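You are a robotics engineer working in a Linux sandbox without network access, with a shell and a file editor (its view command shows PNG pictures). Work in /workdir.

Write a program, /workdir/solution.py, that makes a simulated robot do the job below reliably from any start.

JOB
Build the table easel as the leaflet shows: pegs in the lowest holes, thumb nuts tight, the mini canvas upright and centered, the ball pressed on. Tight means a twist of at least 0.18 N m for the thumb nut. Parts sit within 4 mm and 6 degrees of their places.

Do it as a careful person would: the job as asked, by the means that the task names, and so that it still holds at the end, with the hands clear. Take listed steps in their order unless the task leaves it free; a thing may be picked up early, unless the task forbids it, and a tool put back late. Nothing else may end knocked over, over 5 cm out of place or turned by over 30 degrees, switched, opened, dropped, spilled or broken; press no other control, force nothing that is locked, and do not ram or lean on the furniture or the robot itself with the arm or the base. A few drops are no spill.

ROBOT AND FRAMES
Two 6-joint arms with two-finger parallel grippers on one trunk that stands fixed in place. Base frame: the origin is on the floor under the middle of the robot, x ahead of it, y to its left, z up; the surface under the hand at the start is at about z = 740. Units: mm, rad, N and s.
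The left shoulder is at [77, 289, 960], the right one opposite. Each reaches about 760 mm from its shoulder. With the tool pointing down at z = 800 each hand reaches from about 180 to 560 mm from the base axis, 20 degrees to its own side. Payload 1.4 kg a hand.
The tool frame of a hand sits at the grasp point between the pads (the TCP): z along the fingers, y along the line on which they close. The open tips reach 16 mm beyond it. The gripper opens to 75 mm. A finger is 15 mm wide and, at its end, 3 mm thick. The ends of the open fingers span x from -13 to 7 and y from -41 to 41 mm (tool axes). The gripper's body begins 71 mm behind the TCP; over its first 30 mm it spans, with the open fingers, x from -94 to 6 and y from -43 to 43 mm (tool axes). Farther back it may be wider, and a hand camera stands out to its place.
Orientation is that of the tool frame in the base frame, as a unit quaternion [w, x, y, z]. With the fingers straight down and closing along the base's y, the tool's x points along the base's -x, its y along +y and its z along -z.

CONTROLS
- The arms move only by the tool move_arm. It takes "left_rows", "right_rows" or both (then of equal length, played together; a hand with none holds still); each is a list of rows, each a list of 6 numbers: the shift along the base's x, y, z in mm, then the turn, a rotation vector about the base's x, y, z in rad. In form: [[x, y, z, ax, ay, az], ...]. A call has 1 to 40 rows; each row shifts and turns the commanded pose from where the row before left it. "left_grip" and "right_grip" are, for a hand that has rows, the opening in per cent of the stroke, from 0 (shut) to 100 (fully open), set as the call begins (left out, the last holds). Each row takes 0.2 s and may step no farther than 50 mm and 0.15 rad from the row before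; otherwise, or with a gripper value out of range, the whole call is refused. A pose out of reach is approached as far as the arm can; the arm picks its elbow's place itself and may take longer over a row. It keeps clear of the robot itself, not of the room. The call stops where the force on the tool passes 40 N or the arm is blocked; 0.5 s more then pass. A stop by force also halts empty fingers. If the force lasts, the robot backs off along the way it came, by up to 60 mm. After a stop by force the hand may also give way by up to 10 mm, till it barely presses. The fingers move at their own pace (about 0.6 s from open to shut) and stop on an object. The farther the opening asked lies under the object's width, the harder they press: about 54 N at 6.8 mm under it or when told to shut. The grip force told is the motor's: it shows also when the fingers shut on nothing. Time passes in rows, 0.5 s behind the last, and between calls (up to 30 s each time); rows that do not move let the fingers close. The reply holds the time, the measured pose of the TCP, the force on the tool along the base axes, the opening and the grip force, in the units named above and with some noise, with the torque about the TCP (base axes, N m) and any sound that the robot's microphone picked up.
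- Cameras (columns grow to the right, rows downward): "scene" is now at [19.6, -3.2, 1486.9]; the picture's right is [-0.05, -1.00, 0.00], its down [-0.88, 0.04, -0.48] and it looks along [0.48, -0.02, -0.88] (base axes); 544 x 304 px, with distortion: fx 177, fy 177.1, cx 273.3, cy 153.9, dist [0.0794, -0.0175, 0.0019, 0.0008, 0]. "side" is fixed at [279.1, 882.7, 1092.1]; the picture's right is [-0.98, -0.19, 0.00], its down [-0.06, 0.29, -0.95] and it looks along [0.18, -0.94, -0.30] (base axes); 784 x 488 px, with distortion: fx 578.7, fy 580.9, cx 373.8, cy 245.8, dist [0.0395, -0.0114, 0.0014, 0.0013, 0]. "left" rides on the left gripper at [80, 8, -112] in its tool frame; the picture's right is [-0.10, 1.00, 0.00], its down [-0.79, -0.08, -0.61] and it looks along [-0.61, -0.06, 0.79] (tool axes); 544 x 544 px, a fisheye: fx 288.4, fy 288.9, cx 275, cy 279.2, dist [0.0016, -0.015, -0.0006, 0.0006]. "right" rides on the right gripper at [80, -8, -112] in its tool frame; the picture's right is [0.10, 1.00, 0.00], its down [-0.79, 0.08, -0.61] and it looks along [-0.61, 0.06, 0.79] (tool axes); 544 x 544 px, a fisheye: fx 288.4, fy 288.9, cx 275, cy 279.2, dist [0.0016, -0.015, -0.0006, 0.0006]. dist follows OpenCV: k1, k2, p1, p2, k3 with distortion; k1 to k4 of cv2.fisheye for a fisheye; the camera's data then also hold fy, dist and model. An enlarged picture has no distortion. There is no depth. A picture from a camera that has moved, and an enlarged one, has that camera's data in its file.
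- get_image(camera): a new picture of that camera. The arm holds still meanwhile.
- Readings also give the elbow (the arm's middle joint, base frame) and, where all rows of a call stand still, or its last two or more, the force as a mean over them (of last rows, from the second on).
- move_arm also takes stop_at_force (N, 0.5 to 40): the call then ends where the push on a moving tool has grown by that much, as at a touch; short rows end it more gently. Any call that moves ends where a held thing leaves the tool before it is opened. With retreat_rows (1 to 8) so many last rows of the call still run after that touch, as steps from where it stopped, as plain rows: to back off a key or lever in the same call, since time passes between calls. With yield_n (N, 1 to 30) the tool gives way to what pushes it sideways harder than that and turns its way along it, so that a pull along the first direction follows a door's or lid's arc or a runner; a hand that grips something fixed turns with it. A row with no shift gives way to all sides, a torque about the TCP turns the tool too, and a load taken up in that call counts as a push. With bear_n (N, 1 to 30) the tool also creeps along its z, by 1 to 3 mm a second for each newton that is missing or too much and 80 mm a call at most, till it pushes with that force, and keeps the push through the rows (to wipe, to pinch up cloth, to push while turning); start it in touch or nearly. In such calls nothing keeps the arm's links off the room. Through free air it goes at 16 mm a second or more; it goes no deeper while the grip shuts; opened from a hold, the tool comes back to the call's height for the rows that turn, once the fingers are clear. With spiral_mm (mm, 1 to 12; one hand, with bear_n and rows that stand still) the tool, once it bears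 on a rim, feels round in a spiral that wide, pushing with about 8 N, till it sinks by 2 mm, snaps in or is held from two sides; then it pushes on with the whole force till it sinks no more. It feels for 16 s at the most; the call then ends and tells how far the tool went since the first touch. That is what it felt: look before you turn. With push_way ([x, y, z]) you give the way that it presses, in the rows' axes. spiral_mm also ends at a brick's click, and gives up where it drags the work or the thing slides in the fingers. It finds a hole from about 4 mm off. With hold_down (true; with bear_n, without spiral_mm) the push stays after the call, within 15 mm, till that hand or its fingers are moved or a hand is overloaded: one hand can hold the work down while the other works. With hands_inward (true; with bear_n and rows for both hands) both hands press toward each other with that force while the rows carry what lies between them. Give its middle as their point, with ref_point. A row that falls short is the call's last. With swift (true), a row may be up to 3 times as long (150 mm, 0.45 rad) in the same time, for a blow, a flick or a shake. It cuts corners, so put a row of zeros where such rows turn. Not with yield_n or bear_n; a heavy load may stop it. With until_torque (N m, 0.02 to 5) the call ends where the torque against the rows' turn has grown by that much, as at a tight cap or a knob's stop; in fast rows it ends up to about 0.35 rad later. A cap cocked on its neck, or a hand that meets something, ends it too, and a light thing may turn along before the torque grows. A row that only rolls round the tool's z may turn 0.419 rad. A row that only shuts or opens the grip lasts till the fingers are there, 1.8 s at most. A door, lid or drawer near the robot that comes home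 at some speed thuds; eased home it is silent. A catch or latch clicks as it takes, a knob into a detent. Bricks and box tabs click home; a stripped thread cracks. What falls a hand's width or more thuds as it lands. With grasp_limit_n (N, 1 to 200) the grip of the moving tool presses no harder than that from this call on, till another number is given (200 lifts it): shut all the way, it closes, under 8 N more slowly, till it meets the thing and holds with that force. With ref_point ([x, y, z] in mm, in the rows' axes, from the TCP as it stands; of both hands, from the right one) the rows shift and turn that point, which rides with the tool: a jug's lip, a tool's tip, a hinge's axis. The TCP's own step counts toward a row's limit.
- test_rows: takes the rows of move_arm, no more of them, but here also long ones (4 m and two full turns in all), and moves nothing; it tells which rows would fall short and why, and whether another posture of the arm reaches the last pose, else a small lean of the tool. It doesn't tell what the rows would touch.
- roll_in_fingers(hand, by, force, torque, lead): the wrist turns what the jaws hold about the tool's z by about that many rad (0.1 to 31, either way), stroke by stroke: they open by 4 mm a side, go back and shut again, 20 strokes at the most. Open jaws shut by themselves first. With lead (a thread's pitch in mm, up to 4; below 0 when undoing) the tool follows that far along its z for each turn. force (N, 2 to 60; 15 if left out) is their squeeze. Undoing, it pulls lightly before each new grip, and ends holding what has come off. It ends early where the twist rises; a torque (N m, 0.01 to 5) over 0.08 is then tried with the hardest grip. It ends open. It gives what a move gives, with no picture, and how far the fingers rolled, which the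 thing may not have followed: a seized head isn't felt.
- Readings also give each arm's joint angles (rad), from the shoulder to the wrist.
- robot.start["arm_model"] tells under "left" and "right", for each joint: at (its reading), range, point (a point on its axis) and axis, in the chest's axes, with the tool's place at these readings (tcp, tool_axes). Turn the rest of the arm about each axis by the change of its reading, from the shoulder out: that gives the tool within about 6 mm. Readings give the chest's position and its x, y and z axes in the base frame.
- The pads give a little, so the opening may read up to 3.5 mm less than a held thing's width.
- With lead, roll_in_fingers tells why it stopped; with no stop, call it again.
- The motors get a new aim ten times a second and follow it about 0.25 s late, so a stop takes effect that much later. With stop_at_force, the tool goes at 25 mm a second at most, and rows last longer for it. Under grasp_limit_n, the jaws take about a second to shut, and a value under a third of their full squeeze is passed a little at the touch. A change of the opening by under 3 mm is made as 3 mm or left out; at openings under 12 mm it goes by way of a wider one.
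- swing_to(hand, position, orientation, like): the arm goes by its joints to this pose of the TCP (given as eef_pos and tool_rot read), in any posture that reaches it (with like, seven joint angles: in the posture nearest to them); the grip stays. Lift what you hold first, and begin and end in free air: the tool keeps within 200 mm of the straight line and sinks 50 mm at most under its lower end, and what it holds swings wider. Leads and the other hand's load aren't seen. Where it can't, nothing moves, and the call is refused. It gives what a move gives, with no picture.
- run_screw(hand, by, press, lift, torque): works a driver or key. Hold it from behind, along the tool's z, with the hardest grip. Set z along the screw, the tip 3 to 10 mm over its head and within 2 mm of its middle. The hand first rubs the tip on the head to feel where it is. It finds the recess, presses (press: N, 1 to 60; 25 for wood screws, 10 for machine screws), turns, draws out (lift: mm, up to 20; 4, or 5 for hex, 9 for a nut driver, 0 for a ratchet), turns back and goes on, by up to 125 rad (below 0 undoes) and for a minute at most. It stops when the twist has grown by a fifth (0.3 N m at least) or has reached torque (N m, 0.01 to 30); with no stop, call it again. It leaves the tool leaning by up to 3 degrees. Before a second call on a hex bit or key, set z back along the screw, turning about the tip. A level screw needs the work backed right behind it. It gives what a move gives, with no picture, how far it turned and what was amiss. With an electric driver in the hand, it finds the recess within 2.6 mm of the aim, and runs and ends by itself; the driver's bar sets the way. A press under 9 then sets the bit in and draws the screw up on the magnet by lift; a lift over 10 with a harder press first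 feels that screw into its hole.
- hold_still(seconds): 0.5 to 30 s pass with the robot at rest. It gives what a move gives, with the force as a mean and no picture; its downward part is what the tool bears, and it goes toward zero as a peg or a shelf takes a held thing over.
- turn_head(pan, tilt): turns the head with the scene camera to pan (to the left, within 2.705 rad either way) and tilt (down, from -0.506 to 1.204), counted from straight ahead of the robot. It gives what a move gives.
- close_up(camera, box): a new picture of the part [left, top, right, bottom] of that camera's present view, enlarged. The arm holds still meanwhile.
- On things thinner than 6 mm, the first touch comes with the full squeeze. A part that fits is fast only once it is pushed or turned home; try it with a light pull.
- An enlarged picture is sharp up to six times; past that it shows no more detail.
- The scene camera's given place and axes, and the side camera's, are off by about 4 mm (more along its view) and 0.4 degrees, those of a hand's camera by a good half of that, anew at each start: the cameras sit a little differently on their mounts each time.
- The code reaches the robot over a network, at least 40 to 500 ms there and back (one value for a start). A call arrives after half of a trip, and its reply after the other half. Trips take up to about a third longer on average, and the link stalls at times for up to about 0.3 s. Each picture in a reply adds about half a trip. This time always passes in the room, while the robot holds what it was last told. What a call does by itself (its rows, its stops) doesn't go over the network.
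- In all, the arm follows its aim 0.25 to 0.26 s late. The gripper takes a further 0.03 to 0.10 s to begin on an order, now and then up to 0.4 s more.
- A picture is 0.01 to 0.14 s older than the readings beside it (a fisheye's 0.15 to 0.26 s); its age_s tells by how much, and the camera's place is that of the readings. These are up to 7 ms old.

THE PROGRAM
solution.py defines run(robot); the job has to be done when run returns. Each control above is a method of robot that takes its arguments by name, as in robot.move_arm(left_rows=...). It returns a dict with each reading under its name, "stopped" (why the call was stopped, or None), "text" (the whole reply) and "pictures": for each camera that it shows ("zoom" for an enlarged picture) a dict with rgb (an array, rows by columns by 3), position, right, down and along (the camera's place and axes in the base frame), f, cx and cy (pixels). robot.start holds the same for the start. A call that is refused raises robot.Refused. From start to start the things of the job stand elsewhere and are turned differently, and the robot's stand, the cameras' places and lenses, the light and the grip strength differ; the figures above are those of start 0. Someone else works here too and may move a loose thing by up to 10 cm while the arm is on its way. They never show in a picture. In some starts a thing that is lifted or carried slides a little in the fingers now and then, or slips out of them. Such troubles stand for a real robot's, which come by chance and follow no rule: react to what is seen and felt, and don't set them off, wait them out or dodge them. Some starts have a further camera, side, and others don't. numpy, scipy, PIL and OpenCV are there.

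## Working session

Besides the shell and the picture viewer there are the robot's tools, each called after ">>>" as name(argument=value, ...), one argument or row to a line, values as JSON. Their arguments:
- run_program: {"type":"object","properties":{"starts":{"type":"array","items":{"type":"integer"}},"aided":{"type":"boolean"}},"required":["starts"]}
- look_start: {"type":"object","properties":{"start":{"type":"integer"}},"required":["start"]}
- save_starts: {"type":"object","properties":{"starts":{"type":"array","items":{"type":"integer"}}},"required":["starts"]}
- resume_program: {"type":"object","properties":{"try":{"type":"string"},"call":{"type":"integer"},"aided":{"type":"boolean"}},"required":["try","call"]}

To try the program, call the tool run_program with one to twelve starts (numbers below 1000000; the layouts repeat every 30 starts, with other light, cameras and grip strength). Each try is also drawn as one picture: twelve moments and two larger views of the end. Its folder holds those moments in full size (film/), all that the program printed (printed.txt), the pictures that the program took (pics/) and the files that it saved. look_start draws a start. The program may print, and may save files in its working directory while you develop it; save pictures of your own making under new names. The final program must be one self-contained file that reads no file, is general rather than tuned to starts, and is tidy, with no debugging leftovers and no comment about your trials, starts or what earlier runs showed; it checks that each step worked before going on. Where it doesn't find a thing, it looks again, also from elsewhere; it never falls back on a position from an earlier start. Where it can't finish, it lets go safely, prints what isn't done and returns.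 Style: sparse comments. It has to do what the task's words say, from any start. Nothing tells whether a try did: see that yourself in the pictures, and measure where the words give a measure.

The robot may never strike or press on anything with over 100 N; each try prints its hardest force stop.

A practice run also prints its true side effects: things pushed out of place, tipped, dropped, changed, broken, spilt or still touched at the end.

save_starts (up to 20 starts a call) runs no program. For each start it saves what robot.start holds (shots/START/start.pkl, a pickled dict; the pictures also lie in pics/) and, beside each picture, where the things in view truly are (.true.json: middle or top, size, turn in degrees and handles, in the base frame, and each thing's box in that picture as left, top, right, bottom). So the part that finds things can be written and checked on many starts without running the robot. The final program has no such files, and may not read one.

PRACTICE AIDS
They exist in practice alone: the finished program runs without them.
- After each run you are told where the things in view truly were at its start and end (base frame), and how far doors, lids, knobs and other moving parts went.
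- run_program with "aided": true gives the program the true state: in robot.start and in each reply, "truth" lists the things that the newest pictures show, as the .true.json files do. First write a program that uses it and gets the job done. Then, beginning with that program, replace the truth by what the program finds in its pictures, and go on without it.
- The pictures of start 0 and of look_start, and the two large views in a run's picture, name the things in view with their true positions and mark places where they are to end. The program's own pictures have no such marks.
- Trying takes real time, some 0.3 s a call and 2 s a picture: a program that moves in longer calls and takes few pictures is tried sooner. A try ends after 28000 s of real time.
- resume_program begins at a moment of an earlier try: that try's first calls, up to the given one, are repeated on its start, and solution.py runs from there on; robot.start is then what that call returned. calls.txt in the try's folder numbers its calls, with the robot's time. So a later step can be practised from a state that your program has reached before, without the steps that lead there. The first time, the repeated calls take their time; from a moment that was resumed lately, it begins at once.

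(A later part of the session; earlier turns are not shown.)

```bash
cd /workdir && cat src/l_mate.py src/l_nut.py
```

```text
# ---------------------------------------------------------------- putting parts together

RIVALS = (0, 3, 6, 9, 12)


class Fitter(Handler):
    def __init__(self, robot):
        super().__init__(robot)
        self.seated, self.fastened, self.eye, self.site, self.at_seat = {}, set(), None, None, None

    def beam(self):
        return self.base().world() @ BEAM

    def guide(self, seat):
        """The beam's frame as the parts that carry this seat hand it on."""
        def via(kind, side=0):
            host = next(s for s in self.seated if s.kind == kind and s.side == side)
            return self.seated[host].world() @ inv(host.poses[0])

        beam = self.beam()
        if seat.kind == "peg":
            return via("upright", seat.side)
        if seat.kind == "nut":
            T = via("upright", seat.side)
            return T @ shift(z=apply(inv(T) @ via("rail"), seat.lead)[2] - seat.lead[2])
        if seat.kind in ("ledge", "rail"):
            a, b = (apply(via("upright", i), (x, 0, 135)) for i, x in enumerate((-SOCKET_X, SOCKET_X)))
            up = unit((a + b) / 2 - beam[:3, 3])
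            return frame((a + b) / 2 - 135 * up, up, np.cross(up, b - a))
        if seat.kind == "mast":
            return frame(beam[:3, 3], apply(via("rail"), (0, 0, 135)) - beam[:3, 3], beam[:3, 1])
        if seat.kind == "canvas":
            return moved(beam, apply(via("ledge"), seat.lead) - apply(beam, seat.lead))
        return beam if seat.kind == "upright" else via("mast")

    def tool_at(self, arm, seat, P, height, aside=np.zeros(3)):
        return self.guide(seat) @ moved(P, seat.out * height + aside) @ inv(arm.held.local())

    def offset(self, thing, seat, P):
        """How far the part's leading point is from its seat, and the part's turn, in the beam's axes."""
        now = inv(self.guide(seat)) @ thing.world() @ inv(P)
        return np.r_[apply(now, seat.lead) - seat.lead, rotvec(now[:3, :3])]

    def height(self, seat):
        return self.offset(self.seated[seat], seat, seat.poses[0])[:3] @ seat.out

    def settle(self, seat, height=None):
        """Hangs a seated part on the base with the play of its joint; a given height is only a guess."""
        thing, base, P = self.seated[seat], self.base(), seat.poses[0]
        play, d = np.array(seat.play, float), np.kron(np.eye(2), P[:3, :3].T) @ self.offset(thing, seat, P)
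        if height is not None:
            play[2], d[2] = 3, 0
        thing.put(inv(base.world()) @ self.guide(seat) @ moved(P, seat.out * (height or 0)), base)
        thing.loosen(play, apply(inv(P), seat.lead))
        thing.x = np.clip(d[play > 0] / (play * MM_DEG)[play > 0], -3, 3)

    def find_vantage(self, eye, space, spot, line_of_sight, groups, screens, limbs, span):
        """Brings a hand's camera to where it sees each group of parts around a spot, across a line of sight."""
        q = self.viewpoints(eye, spot, 4000, 190, 330, 0.5)
        if not len(q):
            return False
        C = eye.links(q)[2] @ eye.lens.T
        rays = spot - C[:, :3, 3]
        far = norm(rays, axis=1)
        merit = norm(np.cross(rays, line_of_sight), axis=1) / far - far / 600 - 0.05 * np.abs(q - eye.q).max(1)
        order = np.argsort(-merit)[:400]
        order = order[space.gaps(q[order]) > 28][:60]
        marks = [np.vstack([apply(T, CLOUDS[kind]) for kind, T in group]) for group in groups]
        marks = [m[np.argsort(np.maximum(norm(m - spot, axis=1), 2 * span * self.rng.uniform(size=len(m))))[:50]]
                 for m in marks]
        for i in order:
            own_fingers = Node(C[i] @ inv(eye.lens.T), shape=eye.fingers.shape)
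            shares = [seen_share(C[i], m, screens + [own_fingers], limbs) for m in marks]
            merit[i] += 4 * min(0.4, *shares) + sum(shares) / 2
        for i in sorted(order, key=lambda i: -merit[i])[:4]:
            corners = self.space(eye).route(q[i], 22, 150)
            if corners:
                eye.follow(corners)
                log("eye", len(q), len(order), round(merit[i], 2), round(far[i]), rays[i] / far[i], line_of_sight)
                return True
        return False

    def easel(self):
        return [self.base(), *self.seated.values()]

    def post_eye(self, arm, seat, P, height):
        """Lets the other hand's camera watch the joint from aside."""
        eye, thing = self.other(arm), arm.held
        spot = apply(self.guide(seat), seat.lead + seat.out * height)
        tools = np.array([self.tool_at(arm, seat, P, h) for h in np.linspace(0, seat.travel + 20, 4)])
        at_work = self.tool_at(arm, seat, P, height + 4)
        stand_ins = [Node(T @ thing.local(), shape=thing.shape) for T in (*tools, at_work)]
        others = [t for t in self.things if t is not thing]
        space = Space(eye, arm, others + stand_ins + self.fixtures, eye.gap, other_q=arm.joints(tools)[0])
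        groups = [[(thing.kind, stand_ins[-1].T)], [(t.kind, t.world()) for t in self.easel()]]
        screens = others + stand_ins[-1:] + [Node(at_work, shape=s) for s in (arm.fingers.shape, HAND_BODY)]
        limbs = limb_balls(arm, *arm.links(arm.joints(at_work[None])[0])[:2])[0]
        line_of_sight = unit(spot - (at_work @ arm.lens.T)[:3, 3])
        found = self.find_vantage(eye, space, spot, line_of_sight, groups, screens, limbs, seat.span)
        self.eye = eye if found else None

    def dismiss_eye(self):
        if self.eye:
            self.park(self.eye)
        self.eye = None

    def watch(self, arm, seat, thing, height, reach, rivals=()):
        """Measures the part against the easel with the hands' cameras; rivals are other heights that it may be at."""
        def refit(guess):
            self.settle(seat, guess)
            return self.fit(arm, views, targets, 3, 2)

        spot, arms = apply(self.guide(seat), seat.lead + seat.out * height), [a for a in (arm, self.eye) if a]
        wanted = np.vstack([spot + max(62, seat.span + 5) * OCTAHEDRON, middle(thing) + max(20, seat.span) * OCTAHEDRON])
        views, base = [a.snap(wanted) for a in arms], self.base()
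        before = [(t, t.local()) for t in self.easel()]
        base.put(base.local(), play=lying_play(base.local(), reach / 3, reach / 6))
        for s, t in self.seated.items():
            self.settle(s, self.height(s) if t is thing else None)
        if thing is arm.held:
            self.hold(arm, thing, inv(thing.local()), reach / 6)
            if seat.kind == "canvas" and self.eye:
                thing.loosen(np.c_[thing.play, reach / 2 * np.eye(6)[0]], thing.pivot)
        targets = list(dict.fromkeys([thing, *self.easel()]))
        fit = self.fit(arm, views, targets, reach)
        if rivals:
            guesses = [self.height(seat)] + [h for h in rivals if abs(h - self.height(seat)) > 2]
            likeness = [refit(h).likeness(thing) for h in guesses]
            log("   rivals", np.array(guesses), np.array(likeness))
            fit = refit(guesses[np.argmax(likeness)])
        good = fit.quality(thing) > 0.4 and max(fit.quality(t) for t in targets if t is not thing) > 0.5
        log("   watch", seat.kind, [(t.kind, round(float(fit.quality(t)), 2)) for t in targets], [a.tool.play @ a.tool.x / MM_DEG for a in arms])
        show(fit, views)
        if good:
            for t in targets:
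                fit.keep(t)
            for a in arms:
                a.learn(fit, False)
            return fit.quality(thing)
        for node in fit.nodes:
            node.x[:] = 0
        for t, T in before:
            t.put(T, t.parent)
        return 0.0

    def sight(self, arm, seat, P, height, reach=5.0, aside=0):
        """How far the held part is beside its way in, and how far out from its seat."""
        if arm.gap < 2:
            raise Trouble(f"the {seat.kind} has slipped from the fingers")
        if not (self.watch(arm, seat, arm.held, height, reach) or self.watch(arm, seat, arm.held, height, 3 * reach)):
            raise Trouble(f"the {seat.kind} can't be made out at the easel")
        d = self.offset(arm.held, seat, P)
        log(" sight", d / MM_DEG, "at", height, arm.force)
        out = d[:3] @ seat.out
        swing = SOCKET_X * abs(d[5]) if seat.kind in ("ledge", "rail") else 0
        return norm(d[:3] - out * seat.out - aside) + swing, out

    def stir(self, arm, seat, P, height, aside, radius):
        """Circles the hand while it presses the part toward that height."""
        u, v = np.eye(3)[seat.out == 0]
        arm.trace([self.tool_at(arm, seat, P, height, aside + radius * math.sin(a / 4) * (math.cos(a) * u + math.sin(a) * v))
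                   for a in np.linspace(0, 4 * math.pi, 23)], trust=0)

    def thread(self, arm, seat, P, mouth):
        """Gets the held part's leading end into a mouth; the run-up takes the slack out of the joints."""
        aside, way = np.zeros(3), self.guide(seat)[:3, :3] @ seat.out
        for attempt in range(5):
            for height in (12, 8, 4.5):
                arm.slide(self.tool_at(arm, seat, P, mouth + height, aside), 5, 1, trust=0.6, stop_at_force=22)
                if arm.stopped and self.sight(arm, seat, P, mouth, 7)[1] > mouth + height + 10:
                    raise Trouble(f"the {seat.kind} sticks on its way")
            for height in (3, 2.2, 1.5):
                if self.sight(arm, seat, P, mouth, 5, aside)[0] < seat.capture * (1.2 - height / 5):
                    break
                arm.slide(self.tool_at(arm, seat, P, mouth + height, aside), 5, 1, trust=0.6)
            arm.slide(self.tool_at(arm, seat, P, mouth - 4, aside), 3, 1, trust=0.5, pushing=way)
            if self.sight(arm, seat, P, mouth, 7)[1] < mouth - 2:
                return
            log("STIR")
            self.stir(arm, seat, P, mouth - 5, aside, seat.capture + 1.5)
            if self.sight(arm, seat, P, mouth, 7)[1] < mouth - 2:
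                return
            log("MISS")
            arm.slide(self.tool_at(arm, seat, P, mouth + 17), 5, 0, trust=0)
            aside = unit(np.cross(seat.out, self.rng.normal(size=3))) * 0.35 * attempt
        raise Trouble(f"the {seat.kind} doesn't go in")

    def send_home(self, arm, seat, P):
        """Pushes the part in by short steps that keep the hand on its line, and stirs it where it jams."""
        way, d = self.guide(seat)[:3, :3] @ seat.out, self.offset(arm.held, seat, P)[:3]
        out = d @ seat.out
        aside = (d - out * seat.out) * (seat.play[0] < 0.5)
        for height in np.linspace(out, -1.5, int(np.clip(out / 5, 0, 5)) + 2)[1:]:
            arm.slide(self.tool_at(arm, seat, P, height, aside), 4, 1, trust=0.6, pushing=way, stop_at_force=22)
            if arm.stopped:
                break
        for beyond in (3, 5, 7):
            if self.sight(arm, seat, P, 8, 7)[1] > 1.3:
                log("JAM")
                self.stir(arm, seat, P, -beyond, aside, beyond / 2 + 0.5)
            elif seat.kind == "canvas" and abs(self.offset(arm.held, seat, P)[0]) > 1.2:
                arm.slide(self.tool_at(arm, seat, P, 0), 3, trust=0.6, pushing=way)
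            else:
                return

    def find_seated(self, arm, seat, rivals=()):
        """Measures a part that has been put in, and tells how well it was seen."""
        thing = self.seated[seat]
        quality = self.watch(arm, seat, thing, 10, 6, rivals) or self.watch(arm, seat, thing, 10, 16, rivals)
        if not quality:
            thing.doubted = True
            raise Trouble(f"the {thing.kind} isn't to be seen in its place")
        log(" seated", self.offset(thing, seat, seat.poses[0]) / MM_DEG)
        return quality

    def inspect(self, seat):
        """Looks at a seated part from aside, with whichever hand gets a good view."""
        thing, spot = self.seated[seat], apply(self.guide(seat), seat.lead + 10 * seat.out)
        groups = [[(thing.kind, thing.world())], [(t.kind, t.world()) for t in self.easel() if t is not thing]]
        for arm in sorted(self.arms, key=lambda a: norm(a.T[:3, 3] - spot)):
            self.park(self.other(arm))
            if self.find_vantage(arm, self.space(arm), spot, self.guide(seat)[:3, :3] @ seat.out, groups, self.things,
                                 np.zeros((0, 3)), seat.span):
                if max(self.watch(arm, seat, thing, 10, reach, RIVALS) for reach in (12, 5)) > 0.6:
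                    log(" inspected", seat.kind, self.offset(thing, seat, seat.poses[0]) / MM_DEG)
                    return True
        return False

    def release(self, arm, seat, P):
        thing = arm.held
        self.let_go(arm, self.base())
        thing.put(thing.local() @ inv(P) @ seat.poses[0], self.base())
        self.seated[seat] = thing

    def grip_table(self, seat, thing, rough):
        """The part's grips, and for each arm what they cost at the seat, with the pose to seat it in."""
        coming, shut, width, dislike = grips_for(thing, rough)
        first, which = distinct(np.c_[shut.reshape(-1, 16), width])
        for arm in self.arms:
            cost, goals = self.seat_costs(arm, seat, thing, shut[first], width[first], self.beam())
            yield arm, coming, shut, width, cost[which] + dislike, goals[which]

    def racked(self, thing):
        return thing.kind == "canvas" and norm(thing.world()[:3, 3] - self.of_kind("holder")[0].world()[:3, 3]) < 30

    def direct_plan(self, seat, thing):
        plans = []
        for arm, coming, shut, width, cost, goals in self.grip_table(seat, thing, self.racked(thing)):
            cost = self.pick_costs(arm, thing, coming, opening(coming, shut, width), cost)
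            i = cost.argmin()
            plans.append(Plan(cost[i], arm, coming[i], shut[i], width[i], goals[i]))
        return min(plans, key=lambda p: p.cost)

    def staged_plan(self, seat, thing):
        """Moves the part to a spot from which it can be seated."""
        spots, crowding = self.spots(thing)
        onward = np.full(len(spots), NEVER)
        for arm, coming, shut, width, cost, _ in self.grip_table(seat, thing, False):
            g = np.argsort(cost)[:30]
            total = cost[g] + self.reach_cost(arm, self.approach(spots[:, None] @ coming[g]))
            s = np.argsort(total.min(1))[:120]
            best = g[total[s].argmin(1)]
            bodies = [t for t in self.things if t is not thing] + self.fixtures
            room = self.room_cost(arm, self.approach(spots[s] @ coming[best]), np.minimum(75, width[best] + 15), bodies)
            onward[s] = np.minimum(onward[s], total[s].min(1) + room)
        good = np.argsort(onward + crowding)[:60]
        return self.transfer_plan(thing, spots[good], (onward + crowding)[good])

    def loose(self, kind):
        return [t for t in self.of_kind(kind) if t.parent is None]

    def fetch(self, seat):
        """Takes a part for the seat in a grip that can seat it, laying it elsewhere first if need be."""
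        for moves in range(4):
            loose = self.loose(seat.kind)
            if not loose:
                raise Trouble(f"the {seat.kind} can't be found")
            plan, thing = min(((self.direct_plan(seat, t), t) for t in loose), key=lambda p: p[0].cost)
            log("DIRECT", seat.kind, plan.arm.hand, round(plan.cost, 2), plan.shut[:3].round(2).tolist())
            if plan.cost > 4 + 3 * moves and not self.racked(thing):
                staged = [(self.staged_plan(seat, t), t) for t in loose]
                first, part = min(staged, key=lambda p: p[0].cost if p[0] else NEVER)
                log("STAGED", first and (first.arm.hand, round(first.cost, 2), first.goal[:3, 3]))
                if first and first.cost + 2 + 3 * moves < plan.cost:
                    self.pick(part, first)
                    self.put_down(first.arm, first.goal)
                    continue
            if plan.cost >= NEVER:
                break
            self.pick(thing, plan)
            return plan.arm
        raise Trouble(f"no grip gets the {seat.kind} to its place")


def seen_share(C, points, bodies, limbs):
    """The share of the points that a camera at C has in plain view."""
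    own = apply(inv(C), points)
    depth = norm(own, axis=1)
    rays, balls = own / depth[:, None], apply(inv(C), limbs)
    along = np.clip(rays @ balls.T, 0, depth[:, None])
    hidden = (norm(rays[:, None] * along[..., None] - balls, axis=-1) < LIMB_RADII[:len(limbs)]).any(1)
    return ((first_hit(bodies, C, rays)[0] > depth - 2) & ~hidden & (rays[:, 2] > 0.65)).mean()


# ---------------------------------------------------------------- the thumb nuts and the ball

NOTCH = 7.5 * DEG
KNOB_PITCHES = np.arange(-6, 7) * NOTCH
KNOB_GRIPS = np.array([frame((0, 0, 13), rot(EY * a) @ -EZ, EY) @ shift(z=-PAD) for a in KNOB_PITCHES])
KNOB_GAP, TWIST = 37.0, 0.28


class Fastener(Fitter):
    def knob_frame(self, seat):
        return pose(self.seated[seat].world()[:3, 3], self.beam()[:3, :3])

    def stroke_plan(self, seat, wanted):
        """The arm, the grip and the angle of the longest stroke round a knob's axis, up to the notches wanted."""
        grips = np.array([turn(EZ, -a * NOTCH) for a in range(48)]) @ KNOB_GRIPS[:, None]
        T = self.knob_frame(seat) @ grips
        runs = np.stack([T, T @ shift(z=-30)], 2)
        bodies = [t for t in self.things if t is not self.seated[seat]] + self.fixtures
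        plans = []
        for arm in self.arms:
            q, room = arm.joints(runs)
            ok = (room > (0.12, 0.05)).all(-1) & (np.abs(q - np.roll(q, 1, 1)).max((2, 3)) < 0.35)
            ok[ok] = self.room_cost(arm, runs[ok], np.full(ok.sum(), KNOB_GAP + 3), bodies) < 3
            notches = np.cumprod([np.roll(ok, -k, 1) for k in range(wanted + 1)], 0).sum(0) - 1
            merit = notches - 2 * np.abs(KNOB_PITCHES + 2 * NOTCH)[:, None] + np.clip(room[..., 0], 0, 0.5)
            best = np.unravel_index(merit.argmax(), merit.shape)
            plans.append((merit[best], arm, grips[best], notches[best] * NOTCH))
        return max(plans, key=lambda p: p[0])[1:]

    def straddle(self, seat, wanted):
        """Sets open fingers round a knob that has been put on."""
        arm, grip, span = self.stroke_plan(seat, wanted)
        log("STROKE", arm.hand, span / DEG)
        if span < min(2, wanted - 1) * NOTCH:
            raise Trouble(f"no hand can work the {seat.kind}")
        self.park(self.other(arm))
        self.go(arm, arm.joints(self.knob_frame(seat) @ grip @ shift(z=-30))[0], KNOB_GAP + 3)
        for back in (12, 0):
            self.find_seated(arm, seat)
            arm.slide(self.knob_frame(seat) @ grip @ shift(z=-back), 6, trust=0.4)
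        return arm, grip, span

    def wind(self, arm, seat, grip, angle, pace=NOTCH, **options):
        """Swings the hand round the stud to that angle from the start of its stroke."""
        W = self.knob_frame(seat) @ shift(z=-1)
        now = 1.5 - wrap(yaw_of(inv(W) @ arm.T @ inv(grip)) + 1.5)
        angles = np.linspace(now, angle, int(abs(angle - now) / pace) + 2)[1:]
        return arm.trace([W @ turn(EZ, -a) @ grip for a in angles], 1, 3, **options)

    def tighten(self, seat):
        """Runs the nut down in long strokes, then makes it tight in a slow one that stops at the twist."""
        arm, grip, span = self.straddle(seat, 21)
        turned, unseen, snug = 0.0, 0.0, False
        while turned < 60:
            angle, pace, stop = (min(span, 26 * DEG), 1.5 * DEG, TWIST) if snug else (span, NOTCH, TWIST / 2)
            reply = self.wind(arm, seat, grip, angle, pace, gap=0, trust=0, until_torque=stop)
            twist = np.dot(reply[arm.hand + "_wrist_torque"], self.beam()[:3, 2])
            met, gripped = "torque" in (arm.stopped or ""), 21 < arm.gap < 28
            log("  stroke", snug, met, round(twist, 2), arm.gap, arm.force)
            if not gripped or arm.stopped and not met:
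                raise Trouble("the fingers lost the nut")
            tight, snug = snug and (met or twist > TWIST + 0.04), met or twist > 0.2
            self.wind(arm, seat, grip, 0, gap=KNOB_GAP, trust=0.3)
            turned, unseen = turned + angle, unseen + angle
            if unseen > 7 or snug:
                unseen = 0.0
                self.find_seated(arm, seat, RIVALS[:3] if tight else ())
                if tight and self.height(seat) < 2.2:
                    self.fastened.add(seat)
                    return self.withdraw(arm)
        raise Trouble("the nut doesn't get tight")

    def press(self, seat):
        """Pushes the ball till it snaps on, keeping the hand on the mast's line as the arm bends."""
        arm = self.straddle(seat, 1)[0]
        for most in (18, 26, 33):
            arm.set_gap(0)
            T, way, depth, snapped = arm.T, self.guide(seat)[:3, 2], 0, False
            while 21 < arm.gap < 28 and depth < 50 and not (snapped or arm.stopped or arm.force @ way > most):
                depth += 2
                snapped = "snap" in arm.trace([moved(T, -way * depth)], trust=0.8, pushing=way)["text"]
                log("  press", depth, arm.force, snapped)
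            if not arm.stopped:
                arm.trace(line(moved(T, -way * depth), moved(T, -way), 5), trust=0)
            arm.set_gap(KNOB_GAP)
            if snapped:
                self.fastened.add(seat)
                return self.withdraw(arm)
            self.find_seated(arm, seat)
            arm.slide(T, 3, trust=1)
        raise Trouble("the ball doesn't snap on")
```

```bash
cd /workdir && cat src/m_site.py src/n_build.py dev_head.py x10.py xall.py
```

```text
# ---------------------------------------------------------------- choosing where the easel is built

STAGING = 2.0
YARD = Shape(GREY).box((-125, 125), (-107, 107), (0, 60)).done()


def built_before(seat, T):
    """Stand-ins for the easel on a base at T as it is when the seat's turn comes."""
    return [Node(T, shape=SHAPES["base"])] + [Node(T @ BEAM @ s.poses[0], shape=SHAPES[s.kind])
                                              for s in SEATS[:SEATS.index(seat)]]


class Planner(Fastener):
    def menu(self, seat):
        """Runs of tool poses (base's axes) that seat a part clear of the easel, their openings, and costs by arm."""
        thing, on_table = self.of_kind(seat.kind)[-seat.side], shift(0, 0, TABLE)
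        coming, shut, width, dislike = grips_for(thing, seat.kind == "canvas")
        taking = np.array([self.pick_costs(a, thing, coming, opening(coming, shut, width), dislike) for a in self.arms])
        if seat.kind != "canvas":
            taking = np.minimum(taking, dislike + STAGING)
        runs, grip, which = seat.runs(shut, width)
        runs, gaps, cost = BEAM @ runs, np.minimum(75, width[grip] + 10), np.full((2, len(runs)), NEVER)
        for row, values in zip(cost, taking):
            np.minimum.at(row, which, values[:, None] + 0 * which)
        keep = np.flatnonzero((cost.min(0) < NEVER) & (runs[:, 0, 2, 2] < 0.3))
        keep = keep[np.argsort(cost.min(0)[keep] + self.rng.uniform(0, 2, len(keep)))[:600]]
        for gap in np.unique(gaps[keep]):
            k = keep[gaps[keep] == gap]
            clear = hand_gaps((on_table @ runs[k]).reshape(-1, 4, 4), gap, built_before(seat, on_table), 5)
            cost[:, k] += strain(clear.reshape(len(k), -1).min(1), 7, 1)
        keep = keep[cost.min(0)[keep] < NEVER][:220]
        return runs[keep], gaps[keep], cost[:, keep]

    def movables(self):
        return [t for t in self.things if t.kind in GRIPS and t.kind not in ("base", "canvas") and t.parent is None]

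    def clear(self, area):
        for thing in self.movables():
            if part_gaps(thing.kind, thing.world()[None], [area], False)[0] < 0:
                self.clear_away(thing)

    def hemmed_in(self, thing):
        """Whether the easel, once it has grown, would keep the hands from a part."""
        seat = [s for s in SEATS if s.kind == thing.kind][-1]
        later = self.taking_cost(thing, [t for t in self.things if t.kind != "base"] + built_before(seat, self.site))
        return later > 8 and later > self.taking_cost(thing) + 4

    def sites(self):
        """Poses of the base from which every part can be seated, and their costs."""
        grid = [(x, y, a) for x in np.arange(self.edge + 100, 560, 20) for y in np.arange(-200, 241, 25)
                for a in np.arange(24) * 15 * DEG]
        T = np.array([shift(x, y, TABLE) @ turn(EZ, a) for x, y, a in grid] + [self.base().world()])
        T = T[apply(T, CLOUDS["base"])[..., 0].min(1) > self.edge + 3]
        fixed = [t for t in self.things if t.kind in ("holder", "block", "canvas")] + self.fixtures
        cost = strain(part_gaps("base", T, fixed + [self.lane()], False), 40, 10)
        for thing in self.movables():
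            own = apply(np.linalg.inv(T), apply(thing.world(), CLOUDS[thing.kind][::3]))
            cost += 1.2 * (np.abs(own[..., :2]) < YARD.high[:2]).all(2).any(1)
        menus = {seat: self.menu(seat) for seat in SEATS}
        for seat in sorted(SEATS, key=lambda s: len(menus[s][0])):
            T, cost = T[cost < NEVER], cost[cost < NEVER]
            runs, _, extra = menus[seat]
            for k in batches(len(T), 100):
                ends = T[k, None, None] @ runs[:, [0, -1]]
                cost[k] += np.min([self.reach_cost(a, ends) + e for a, e in zip(self.arms, extra)], (0, 2), initial=NEVER)
        best = np.argsort(cost)[:40]
        T, cost = T[best], cost[best]
        for i in np.flatnonzero(cost < NEVER):
            for seat, (runs, gaps, extra) in menus.items():
                free, hindered = [], []
                for arm, e in zip(self.arms, extra):
                    plain = self.reach_cost(arm, T[i] @ runs) + e
                    k = np.argsort(plain)[:12]
                    poses = (T[i] @ runs[k]).reshape(-1, 4, 4)
                    limbs = Space(arm, None, built_before(seat, T[i]) + fixed, 0).limbs(arm.joints(poses)[0]) + 4
                    clear = np.minimum(limbs, hand_gaps(poses, gaps[k].max(), fixed + [PLATFORM], NEVER))
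                    free.append(plain.min())
                    hindered.append((plain[k] + strain(clear.reshape(len(k), -1).min(1), 20, 4)).min())
                cost[i] += min(hindered) - min(free)
        return T[cost < NEVER], cost[cost < NEVER]

    def carry(self, thing, plan):
        if plan is None:
            raise Trouble(f"the {thing.kind} can't be moved")
        self.pick(thing, plan)
        self.put_down(plan.arm, plan.goal)

    def clear_away(self, thing):
        spots, crowding = self.spots(thing)
        near = norm(apply(spots, [thing.shape.centre])[:, 0, :2] - self.site[:2, 3], axis=1)
        cost = crowding + np.maximum(0, 260 - near) / 50
        best = np.argsort(cost)[:60]
        self.carry(thing, self.transfer_plan(thing, spots[best], cost[best]))

    def make_site(self):
        """Clears the place chosen for the easel and sets the base down there."""
        base = self.base()
        if self.site is None:
            T, cost = self.sites()
            if not len(T):
                raise Trouble("there is no place to build the easel")
            self.site = T[np.argmin(cost - 1.5 * np.isclose(T, base.world()).all((1, 2)))]
            self.reserved = [Node(self.site, shape=YARD), self.lane()]
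            log("SITE", self.site[:3, 3], yaw_of(self.site) / DEG, cost.min())
        self.clear(self.reserved[0])
        for thing in self.movables():
            if self.hemmed_in(thing):
                log("HEMMED", thing.kind)
                self.clear_away(thing)
        for _ in range(4):
            d = gap_between(base.world(), self.site)
            if norm(d[:2]) < 14 and abs(d[5]) < 6 * DEG:
                return
            plan = self.transfer_plan(base, self.site[None], np.zeros(1))
            log("BASE", plan and (plan.arm.hand, plan.cost))
            if plan is None or plan.cost > 12:
                spots = np.array([moved(self.site @ turn(EZ, a * 20 * DEG), (x, y, 0)) for a in range(18)
                                  for x in (0, 40) for y in (-60, 0, 60)])
                spots = spots[apply(spots, CLOUDS["base"])[..., 0].min(1) > self.edge]
                cost = strain(part_gaps("base", spots, [t for t in self.things if t is not base], False), 25, 8)
                halfway = self.transfer_plan(base, spots, cost + np.abs(gap_between(spots, self.site)[:, 5]))
                log("HALFWAY", halfway and (halfway.arm.hand, halfway.cost))
                plan = halfway if plan is None or halfway and halfway.cost + 5 < plan.cost else plan
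            self.carry(base, plan)
            self.look_at(plan.arm, base, 10)
        raise Trouble("the base can't be brought to its place")


# ---------------------------------------------------------------- the job

# How far a part may stand out from its seat, and how far a nut or the ball may before it is made fast.
HIGHEST = dict(upright=1.6, peg=2.6, ledge=2, rail=1.6, nut=2.5, mast=2, canvas=2.2, clamp=2.5, ball=2.5)
HIGHEST_LOOSE = dict(nut=8.5, ball=4.5)


class Builder(Planner):
    def prepare(self):
        for arm in self.arms:
            self.aim_camera(arm)
            arm.follow([PARKED])
        self.first_survey()
        self.base().loosen()
        for arm in self.arms:
            self.calibrate(arm)
            self.park(arm)
        self.align_head()
        self.search()

    def line_up(self, arm, seat):
        """Brings the held part before its seat and returns the pose to seat it in."""
        thing = arm.held
        for _ in range(3):
            cost, P = self.seat_costs(arm, seat, thing, inv(thing.local())[None], np.array([arm.gap]),
                                      self.guide(seat), -2.5)
            log("line up", cost)
            if cost[0] >= NEVER:
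                raise Trouble(f"the {thing.kind} is held badly")
            before = thing.local()
            self.go(arm, arm.joints(self.tool_at(arm, seat, P[0], seat.travel + 18))[0])
            self.check_hold(arm)
            slid = gap_between(before, thing.local())
            if norm(slid[:3]) + 100 * norm(slid[3:]) < 8:
                break
        return P[0]

    def lead_in(self, arm, seat, P, mouths):
        self.at_seat = seat, P
        for mouth in mouths:
            self.thread(arm, seat, P, mouth)
        if seat.kind in HIGHEST_LOOSE:
            arm.slide(self.tool_at(arm, seat, P, 3 if seat.kind == "nut" else 0), 3, trust=0)
        else:
            self.send_home(arm, seat, P)
        self.release(arm, seat, P)
        self.withdraw(arm)
        self.at_seat = None
        self.find_seated(arm, seat, RIVALS)
        self.dismiss_eye()

    def insert(self, seat):
        arm = next((a for a in self.arms if a.held), None) or self.fetch(seat)
        P = self.line_up(arm, seat)
        self.post_eye(arm, seat, P, seat.mouths[0])
        self.sight(arm, seat, P, seat.mouths[0], 14 if seat.kind == "canvas" else 8)
        save(f"{SEATS.index(seat)}h", self, P=P)
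        self.lead_in(arm, seat, P, seat.mouths)

    def reseat(self, seat, afresh):
        """Takes hold of a part that doesn't sit as it should and works it home, if need be from the start."""
        thing, P = self.seated[seat], seat.poses[0]
        plan = self.direct_plan(seat, thing)
        arm = plan.arm
        log("RESEAT", seat.kind, arm.hand, plan.cost, afresh)
        if plan.cost >= NEVER:
            raise Trouble(f"the {seat.kind} can't be taken hold of again")
        self.park(self.other(arm))
        self.go(arm, arm.joints(self.approach(thing.world() @ plan.shut)[2])[0], plan.gap)
        for step in (1, 0):
            self.find_seated(arm, seat)
            arm.slide(self.approach(thing.world() @ plan.shut)[step], 6, trust=0.4)
        self.close_on(thing, plan)
        del self.seated[seat]
        self.at_seat = seat, P
        self.post_eye(arm, seat, P, 10)
        out = self.sight(arm, seat, P, 10, 8)[1]
        mouths = [m for m in seat.mouths if m < out + 2 or afresh and m == seat.mouths[-1]]
        self.lead_in(arm, seat, P, [] if self.covered(seat) else mouths)

    def covered(self, seat):
        return any(s in self.seated and s.kind != seat.kind for s in SEATS[SEATS.index(seat):])

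    def astray(self, seat):
        d = self.offset(self.seated[seat], seat, seat.poses[0])
        if seat.kind == "canvas":
            return abs(d[0]) > 2.3 or abs(d[1]) > 4 or norm(d[3:]) > 5 * DEG
        return norm(np.cross(d[:3], seat.out)) > 5 or norm(np.cross(d[3:], seat.out)) > 7 * DEG

    def sits_well(self, seat):
        loose = seat.kind in HIGHEST_LOOSE and seat not in self.fastened
        return self.height(seat) < (HIGHEST_LOOSE if loose else HIGHEST)[seat.kind] and not self.astray(seat)

    def adopt(self, seat):
        """Looks whether a part that is lost or in doubt is in its place."""
        if seat not in self.seated:
            thing = new_thing(seat.kind, self.guide(seat) @ seat.poses[0])
            self.seated[seat] = thing.put(inv(self.base().world()) @ thing.T, self.base())
            self.things.append(thing)
        self.seated[seat].doubted = False
        if not self.inspect(seat):
            self.things.remove(self.seated.pop(seat))
            self.survey()

    def install(self, seat):
        lost = seat not in self.seated and not self.loose(seat.kind) and not any(a.held for a in self.arms)
        if lost or seat in self.seated and self.seated[seat].doubted:
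            self.adopt(seat)
        if seat not in self.seated:
            if seat.kind == "canvas":
                self.clear(self.lane())
            self.insert(seat)
        self.put_right(seat)
        if seat.kind in HIGHEST_LOOSE and seat not in self.fastened:
            (self.tighten if seat.kind == "nut" else self.press)(seat)

    def put_right(self, seat):
        for attempt in range(3):
            if self.sits_well(seat) or self.inspect(seat) and self.sits_well(seat):
                return
            if seat in self.fastened:
                self.fastened.remove(seat)
            else:
                self.reseat(seat, attempt > 0 or seat.kind != "canvas" and self.astray(seat))
        if not self.sits_well(seat):
            raise Trouble(f"the {seat.kind} doesn't sit in its place")

    def check(self, seat):
        if seat in self.seated and not self.inspect(seat):
            raise Trouble(f"the {seat.kind} can't be made out in its place")
        self.install(seat)

    def lay_down(self, arm):
        thing = arm.held
        rest = min(resting(thing.kind), key=lambda T: -T[2, :3] @ thing.taken_from[2, :3])
        spots, cost = self.spots(thing, rest if thing.kind == "canvas" else thing.taken_from)
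        runs = self.approach(spots @ inv(thing.local()))
        cost = cost + self.reach_cost(arm, runs)
        best = np.argsort(cost)[:60]
        bodies = [t for t in self.things if t is not thing] + self.fixtures
        cost = cost[best] + self.room_cost(arm, runs[best], np.full(len(best), min(75, arm.gap + 13)), bodies)
        self.put_down(arm, spots[best[cost.argmin()]])

    def back_out(self, arm, seat, P):
        """Draws the held part off the easel; leaves it there if it bears other parts or doesn't come."""
        way, out = self.guide(seat)[:3, :3] @ seat.out, self.offset(arm.held, seat, P)[:3] @ seat.out
        if not self.covered(seat):
            arm.slide(moved(arm.T, way * max(0, seat.travel + 10 - out)), 5, stop_at_force=18)
        if self.covered(seat) or self.offset(arm.held, seat, P)[:3] @ seat.out < seat.mouths[0] - 3:
            self.release(arm, seat, P)
            self.seated[seat].doubted = True

    def free_hands(self, keep=()):
        """Draws the hands back from the work and lays down what they hold, save the kinds to keep."""
        for arm in sorted(self.arms, key=lambda a: a.held is None):
            if arm.held and arm.gap < 2:
                self.things.remove(arm.held)
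                arm.held = None
            if arm.held is None and arm.gap < KNOB_GAP - 2:
                arm.set_gap(KNOB_GAP)
            if arm.held and self.at_seat:
                self.back_out(arm, *self.at_seat)
            self.withdraw(arm)
        self.eye = self.at_seat = None
        for arm in self.arms:
            if arm.held and arm.held.kind not in keep:
                self.park(self.other(arm))
                self.lay_down(arm)

    def persist(self, step, attempts):
        for attempt in range(attempts):
            try:
                if attempt:
                    self.free_hands(["canvas"] * (attempt % 3 > 0))
                    self.survey()
                return step()
            except (Trouble, ValueError, self.robot.Refused) as trouble:
                log("TROUBLE", trouble, "" if isinstance(trouble, Trouble) else traceback.format_exc())
                save(f"t{self.robot.calls}", self)
                if attempt == attempts - 1:
                    raise

    def steps(self):
        """What there is to do, and how often each step may be tried."""
        checked = [s for s in SEATS if s.kind in ("canvas", "clamp", "ball")]
        return ([("finding the parts", self.prepare, 1), ("setting the base down", self.make_site, 8)]
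                + [(f"fitting the {s.kind}", partial(self.install, s), 8) for s in SEATS]
                + [("putting the canvas holder back", self.restore_holder, 4)]
                + [(f"checking the {s.kind}", partial(self.check, s), 3) for s in checked])

    def stand_back(self):
        for step in (self.free_hands, *(partial(self.drop_gently, arm) for arm in self.arms),
                     *(partial(self.park, arm) for arm in self.arms)):
            try:
                step()
            except Exception as trouble:
                print(f"While standing back: {trouble}")

    def drop_gently(self, arm):
        """Lowers what is still held till it rests on something, and lets go."""
        if arm.held:
            arm.slide(moved(arm.T, (TABLE - apply(arm.held.world(), arm.held.shape.verts)[:, 2].min()) * EZ), 5,
                      stop_at_force=8)
            self.let_go(arm)
            self.withdraw(arm)


def run(robot):
    builder = Builder(robot)
    steps = builder.steps()
    try:
        while steps:
            builder.persist(*steps[0][1:])
            del steps[0]
    except Exception as trouble:
        print(f"Stopped: {trouble}. Not done: {', '.join(name for name, _, _ in steps)}.")
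    else:
        print("The easel is built.")
    builder.stand_back()

import pickle, time, traceback
LOG = open("log.txt", "w")
np.set_printoptions(precision=2, suppress=True, linewidth=200)
def log(*a):
    print(*a, file=LOG, flush=True)
NAMES={'easel base':'base','easel upright':'upright','ledge peg':'peg','canvas ledge':'ledge','cross rail':'rail','thumb nut':'nut','easel mast':'mast','mini canvas':'canvas','canvas clamp':'clamp','mast ball':'ball','canvas holder':'holder','peg holder':'block'}
def truth_pose(t):
    T=pose(t['centre'],rot(EZ*t['yaw']*DEG)@rot(EX*t['tilt']*DEG))
    if t['name']=='mini canvas': return T@turn(EX,-math.pi/2)@shift(0,0,-75)
    if t['name']=='ledge peg': T=T@turn(EX,math.pi)
    return T@shift(0,0,-t['size'][2]/2)
def aided(robot, cls=None):
    b = (cls or Planner)(Spy(robot))
    b.things = [new_thing(NAMES[t['name']], truth_pose(t), 1, 1) for t in robot.start['truth'] if t['name'] in NAMES]
    b.of_kind('base')[0].loosen()
    x = b.of_kind('block')[0].T[0, 3] + 340
    b.edge = x - 340 - 95
    b.fixtures = [Node(np.eye(4), shape=Shape(WHITE).solid([(x + a, y, z) for y in (-400, 300) for a, z in ((0, 740), (150, 1010), (250, 740))]).done())]
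    for a in b.arms: b.aim_camera(a)
    for a in b.arms: a.follow([PARKED])
    return b

class Spy:
    def __init__(self, robot, calls=0):
        self.__dict__.update(r=robot, calls=calls, start=robot.start, Refused=robot.Refused, last=None, known={})
    def __getattr__(self, name):
        f = getattr(self.r, name)
        def call(**kw):
            self.calls += 1
            r = f(**kw); self.last = r
            if name in ('get_image', 'close_up'):
                for k in {t['name'] for t in r.get('truth', [])}: self.known[k] = [t for t in r['truth'] if t['name'] == k]
            extra = [l for l in r['text'].split('\n') if not l.startswith(('time', 'left_', 'right_', 'chest', 'head', 'left j', 'right j', 'picture', 'truth', 'stops so far')) and l.strip()]
            if extra and name not in ('get_image', 'close_up'): log('   #', self.calls, name, *extra)
            return r
        return call
class _P(pickle.Pickler):
    def persistent_id(self, o):
        if isinstance(o, Spy): return ('robot',)
        if isinstance(o, type) and globals().get(o.__name__) is o and o.__module__ == __name__: return ('class', o.__name__)
        if isinstance(o, Shape):
            for k, s in SHAPES.items():
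                if s is o: return ('shape', k)
        if isinstance(o, Seat): return ('seat', SEATS.index(o))
def save(tag, b, **more):
    with open(f'state_{tag}.pkl', 'wb') as f: _P(f).dump((b, b.robot.calls, more))
    log('SAVED', tag, 'call', b.robot.calls)
def load(robot, path):
    spy = Spy(robot)
    class U(pickle.Unpickler):
        def persistent_load(self, p):
            return spy if p[0] == 'robot' else globals()[p[1]] if p[0] == 'class' else SHAPES[p[1]] if p[0] == 'shape' else SEATS[p[1]]
    b, spy.calls, more = U(open('/workdir/runs/' + path, 'rb')).load()
    return b, more
def truth(b, *kinds):
    return [(NAMES[t['name']], t['centre'], t['yaw'], t['tilt']) for t in b.robot.get_image(camera='scene')['truth'] if NAMES.get(t['name']) in kinds]
SHOWN = [0]
def show(fit, views):
    ims = []
    for view in views:
        im = view.rgb.copy()
        for t in fit.traces:
            if t.view is not view: continue
            for p, h in zip(t.uv + t.offsets()[:, None] * t.across, t.hit):
                cv2.circle(im, tuple(int(round(c * 16)) for c in p), 12, (0, 255, 0) if h > .3 else (255, 0, 255), -1, cv2.LINE_AA, 4)
        ims.append(cv2.resize(im, (544, 544)) if im.shape[:2] != (544, 544) else im)
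    SHOWN[0] += 1
    cv2.imwrite(f'w{SHOWN[0]:03d}.jpg', np.hstack(ims)[..., ::-1]); log('     shown', SHOWN[0])
def judge(b, n, fresh=False):
    if fresh and 'truth' in b.robot.start: b.robot.get_image(camera='scene')
    T = b.robot.known
    if 'easel base' not in T: return ''
    seat = SEATS[n]; t = T['easel base'][0]
    beam = truth_pose(t) @ BEAM
    want = apply(seat.poses[0], SHAPES[seat.kind].centre)
    c = [apply(inv(beam), t['centre']) - want for name, ts in T.items() if NAMES.get(name) == seat.kind for t in ts]
    return f"{seat.kind}{np.round(min(c, key=norm), 0).astype(int).tolist()}".replace(' ', '') if c else seat.kind + '?'
def job(b, first):
    t0 = time.time()
    try:
        for n, (name, step, attempts) in list(enumerate(b.steps(), -2))[first + 2:]:
            b.persist(step, attempts); save('p' if n == -2 else f'{n + 1}', b)
            log('CLOCK', n, name.split()[-1], round(time.time() - t0), round(time.process_time()), *[judge(b, k).lstrip('abcdefghijklmnopqrstuvwxyz') for k in range(min(n + 1, 12))])
        log('DONE', round(time.time() - t0), round(time.process_time()))
    except Exception:
        log('FAILED', traceback.format_exc())
    b.stand_back()
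    log('VERDICT', *[judge(b, n, n == 0) for n in range(12)])
def run(robot):
    job(Builder(Spy(robot)), -2)
```

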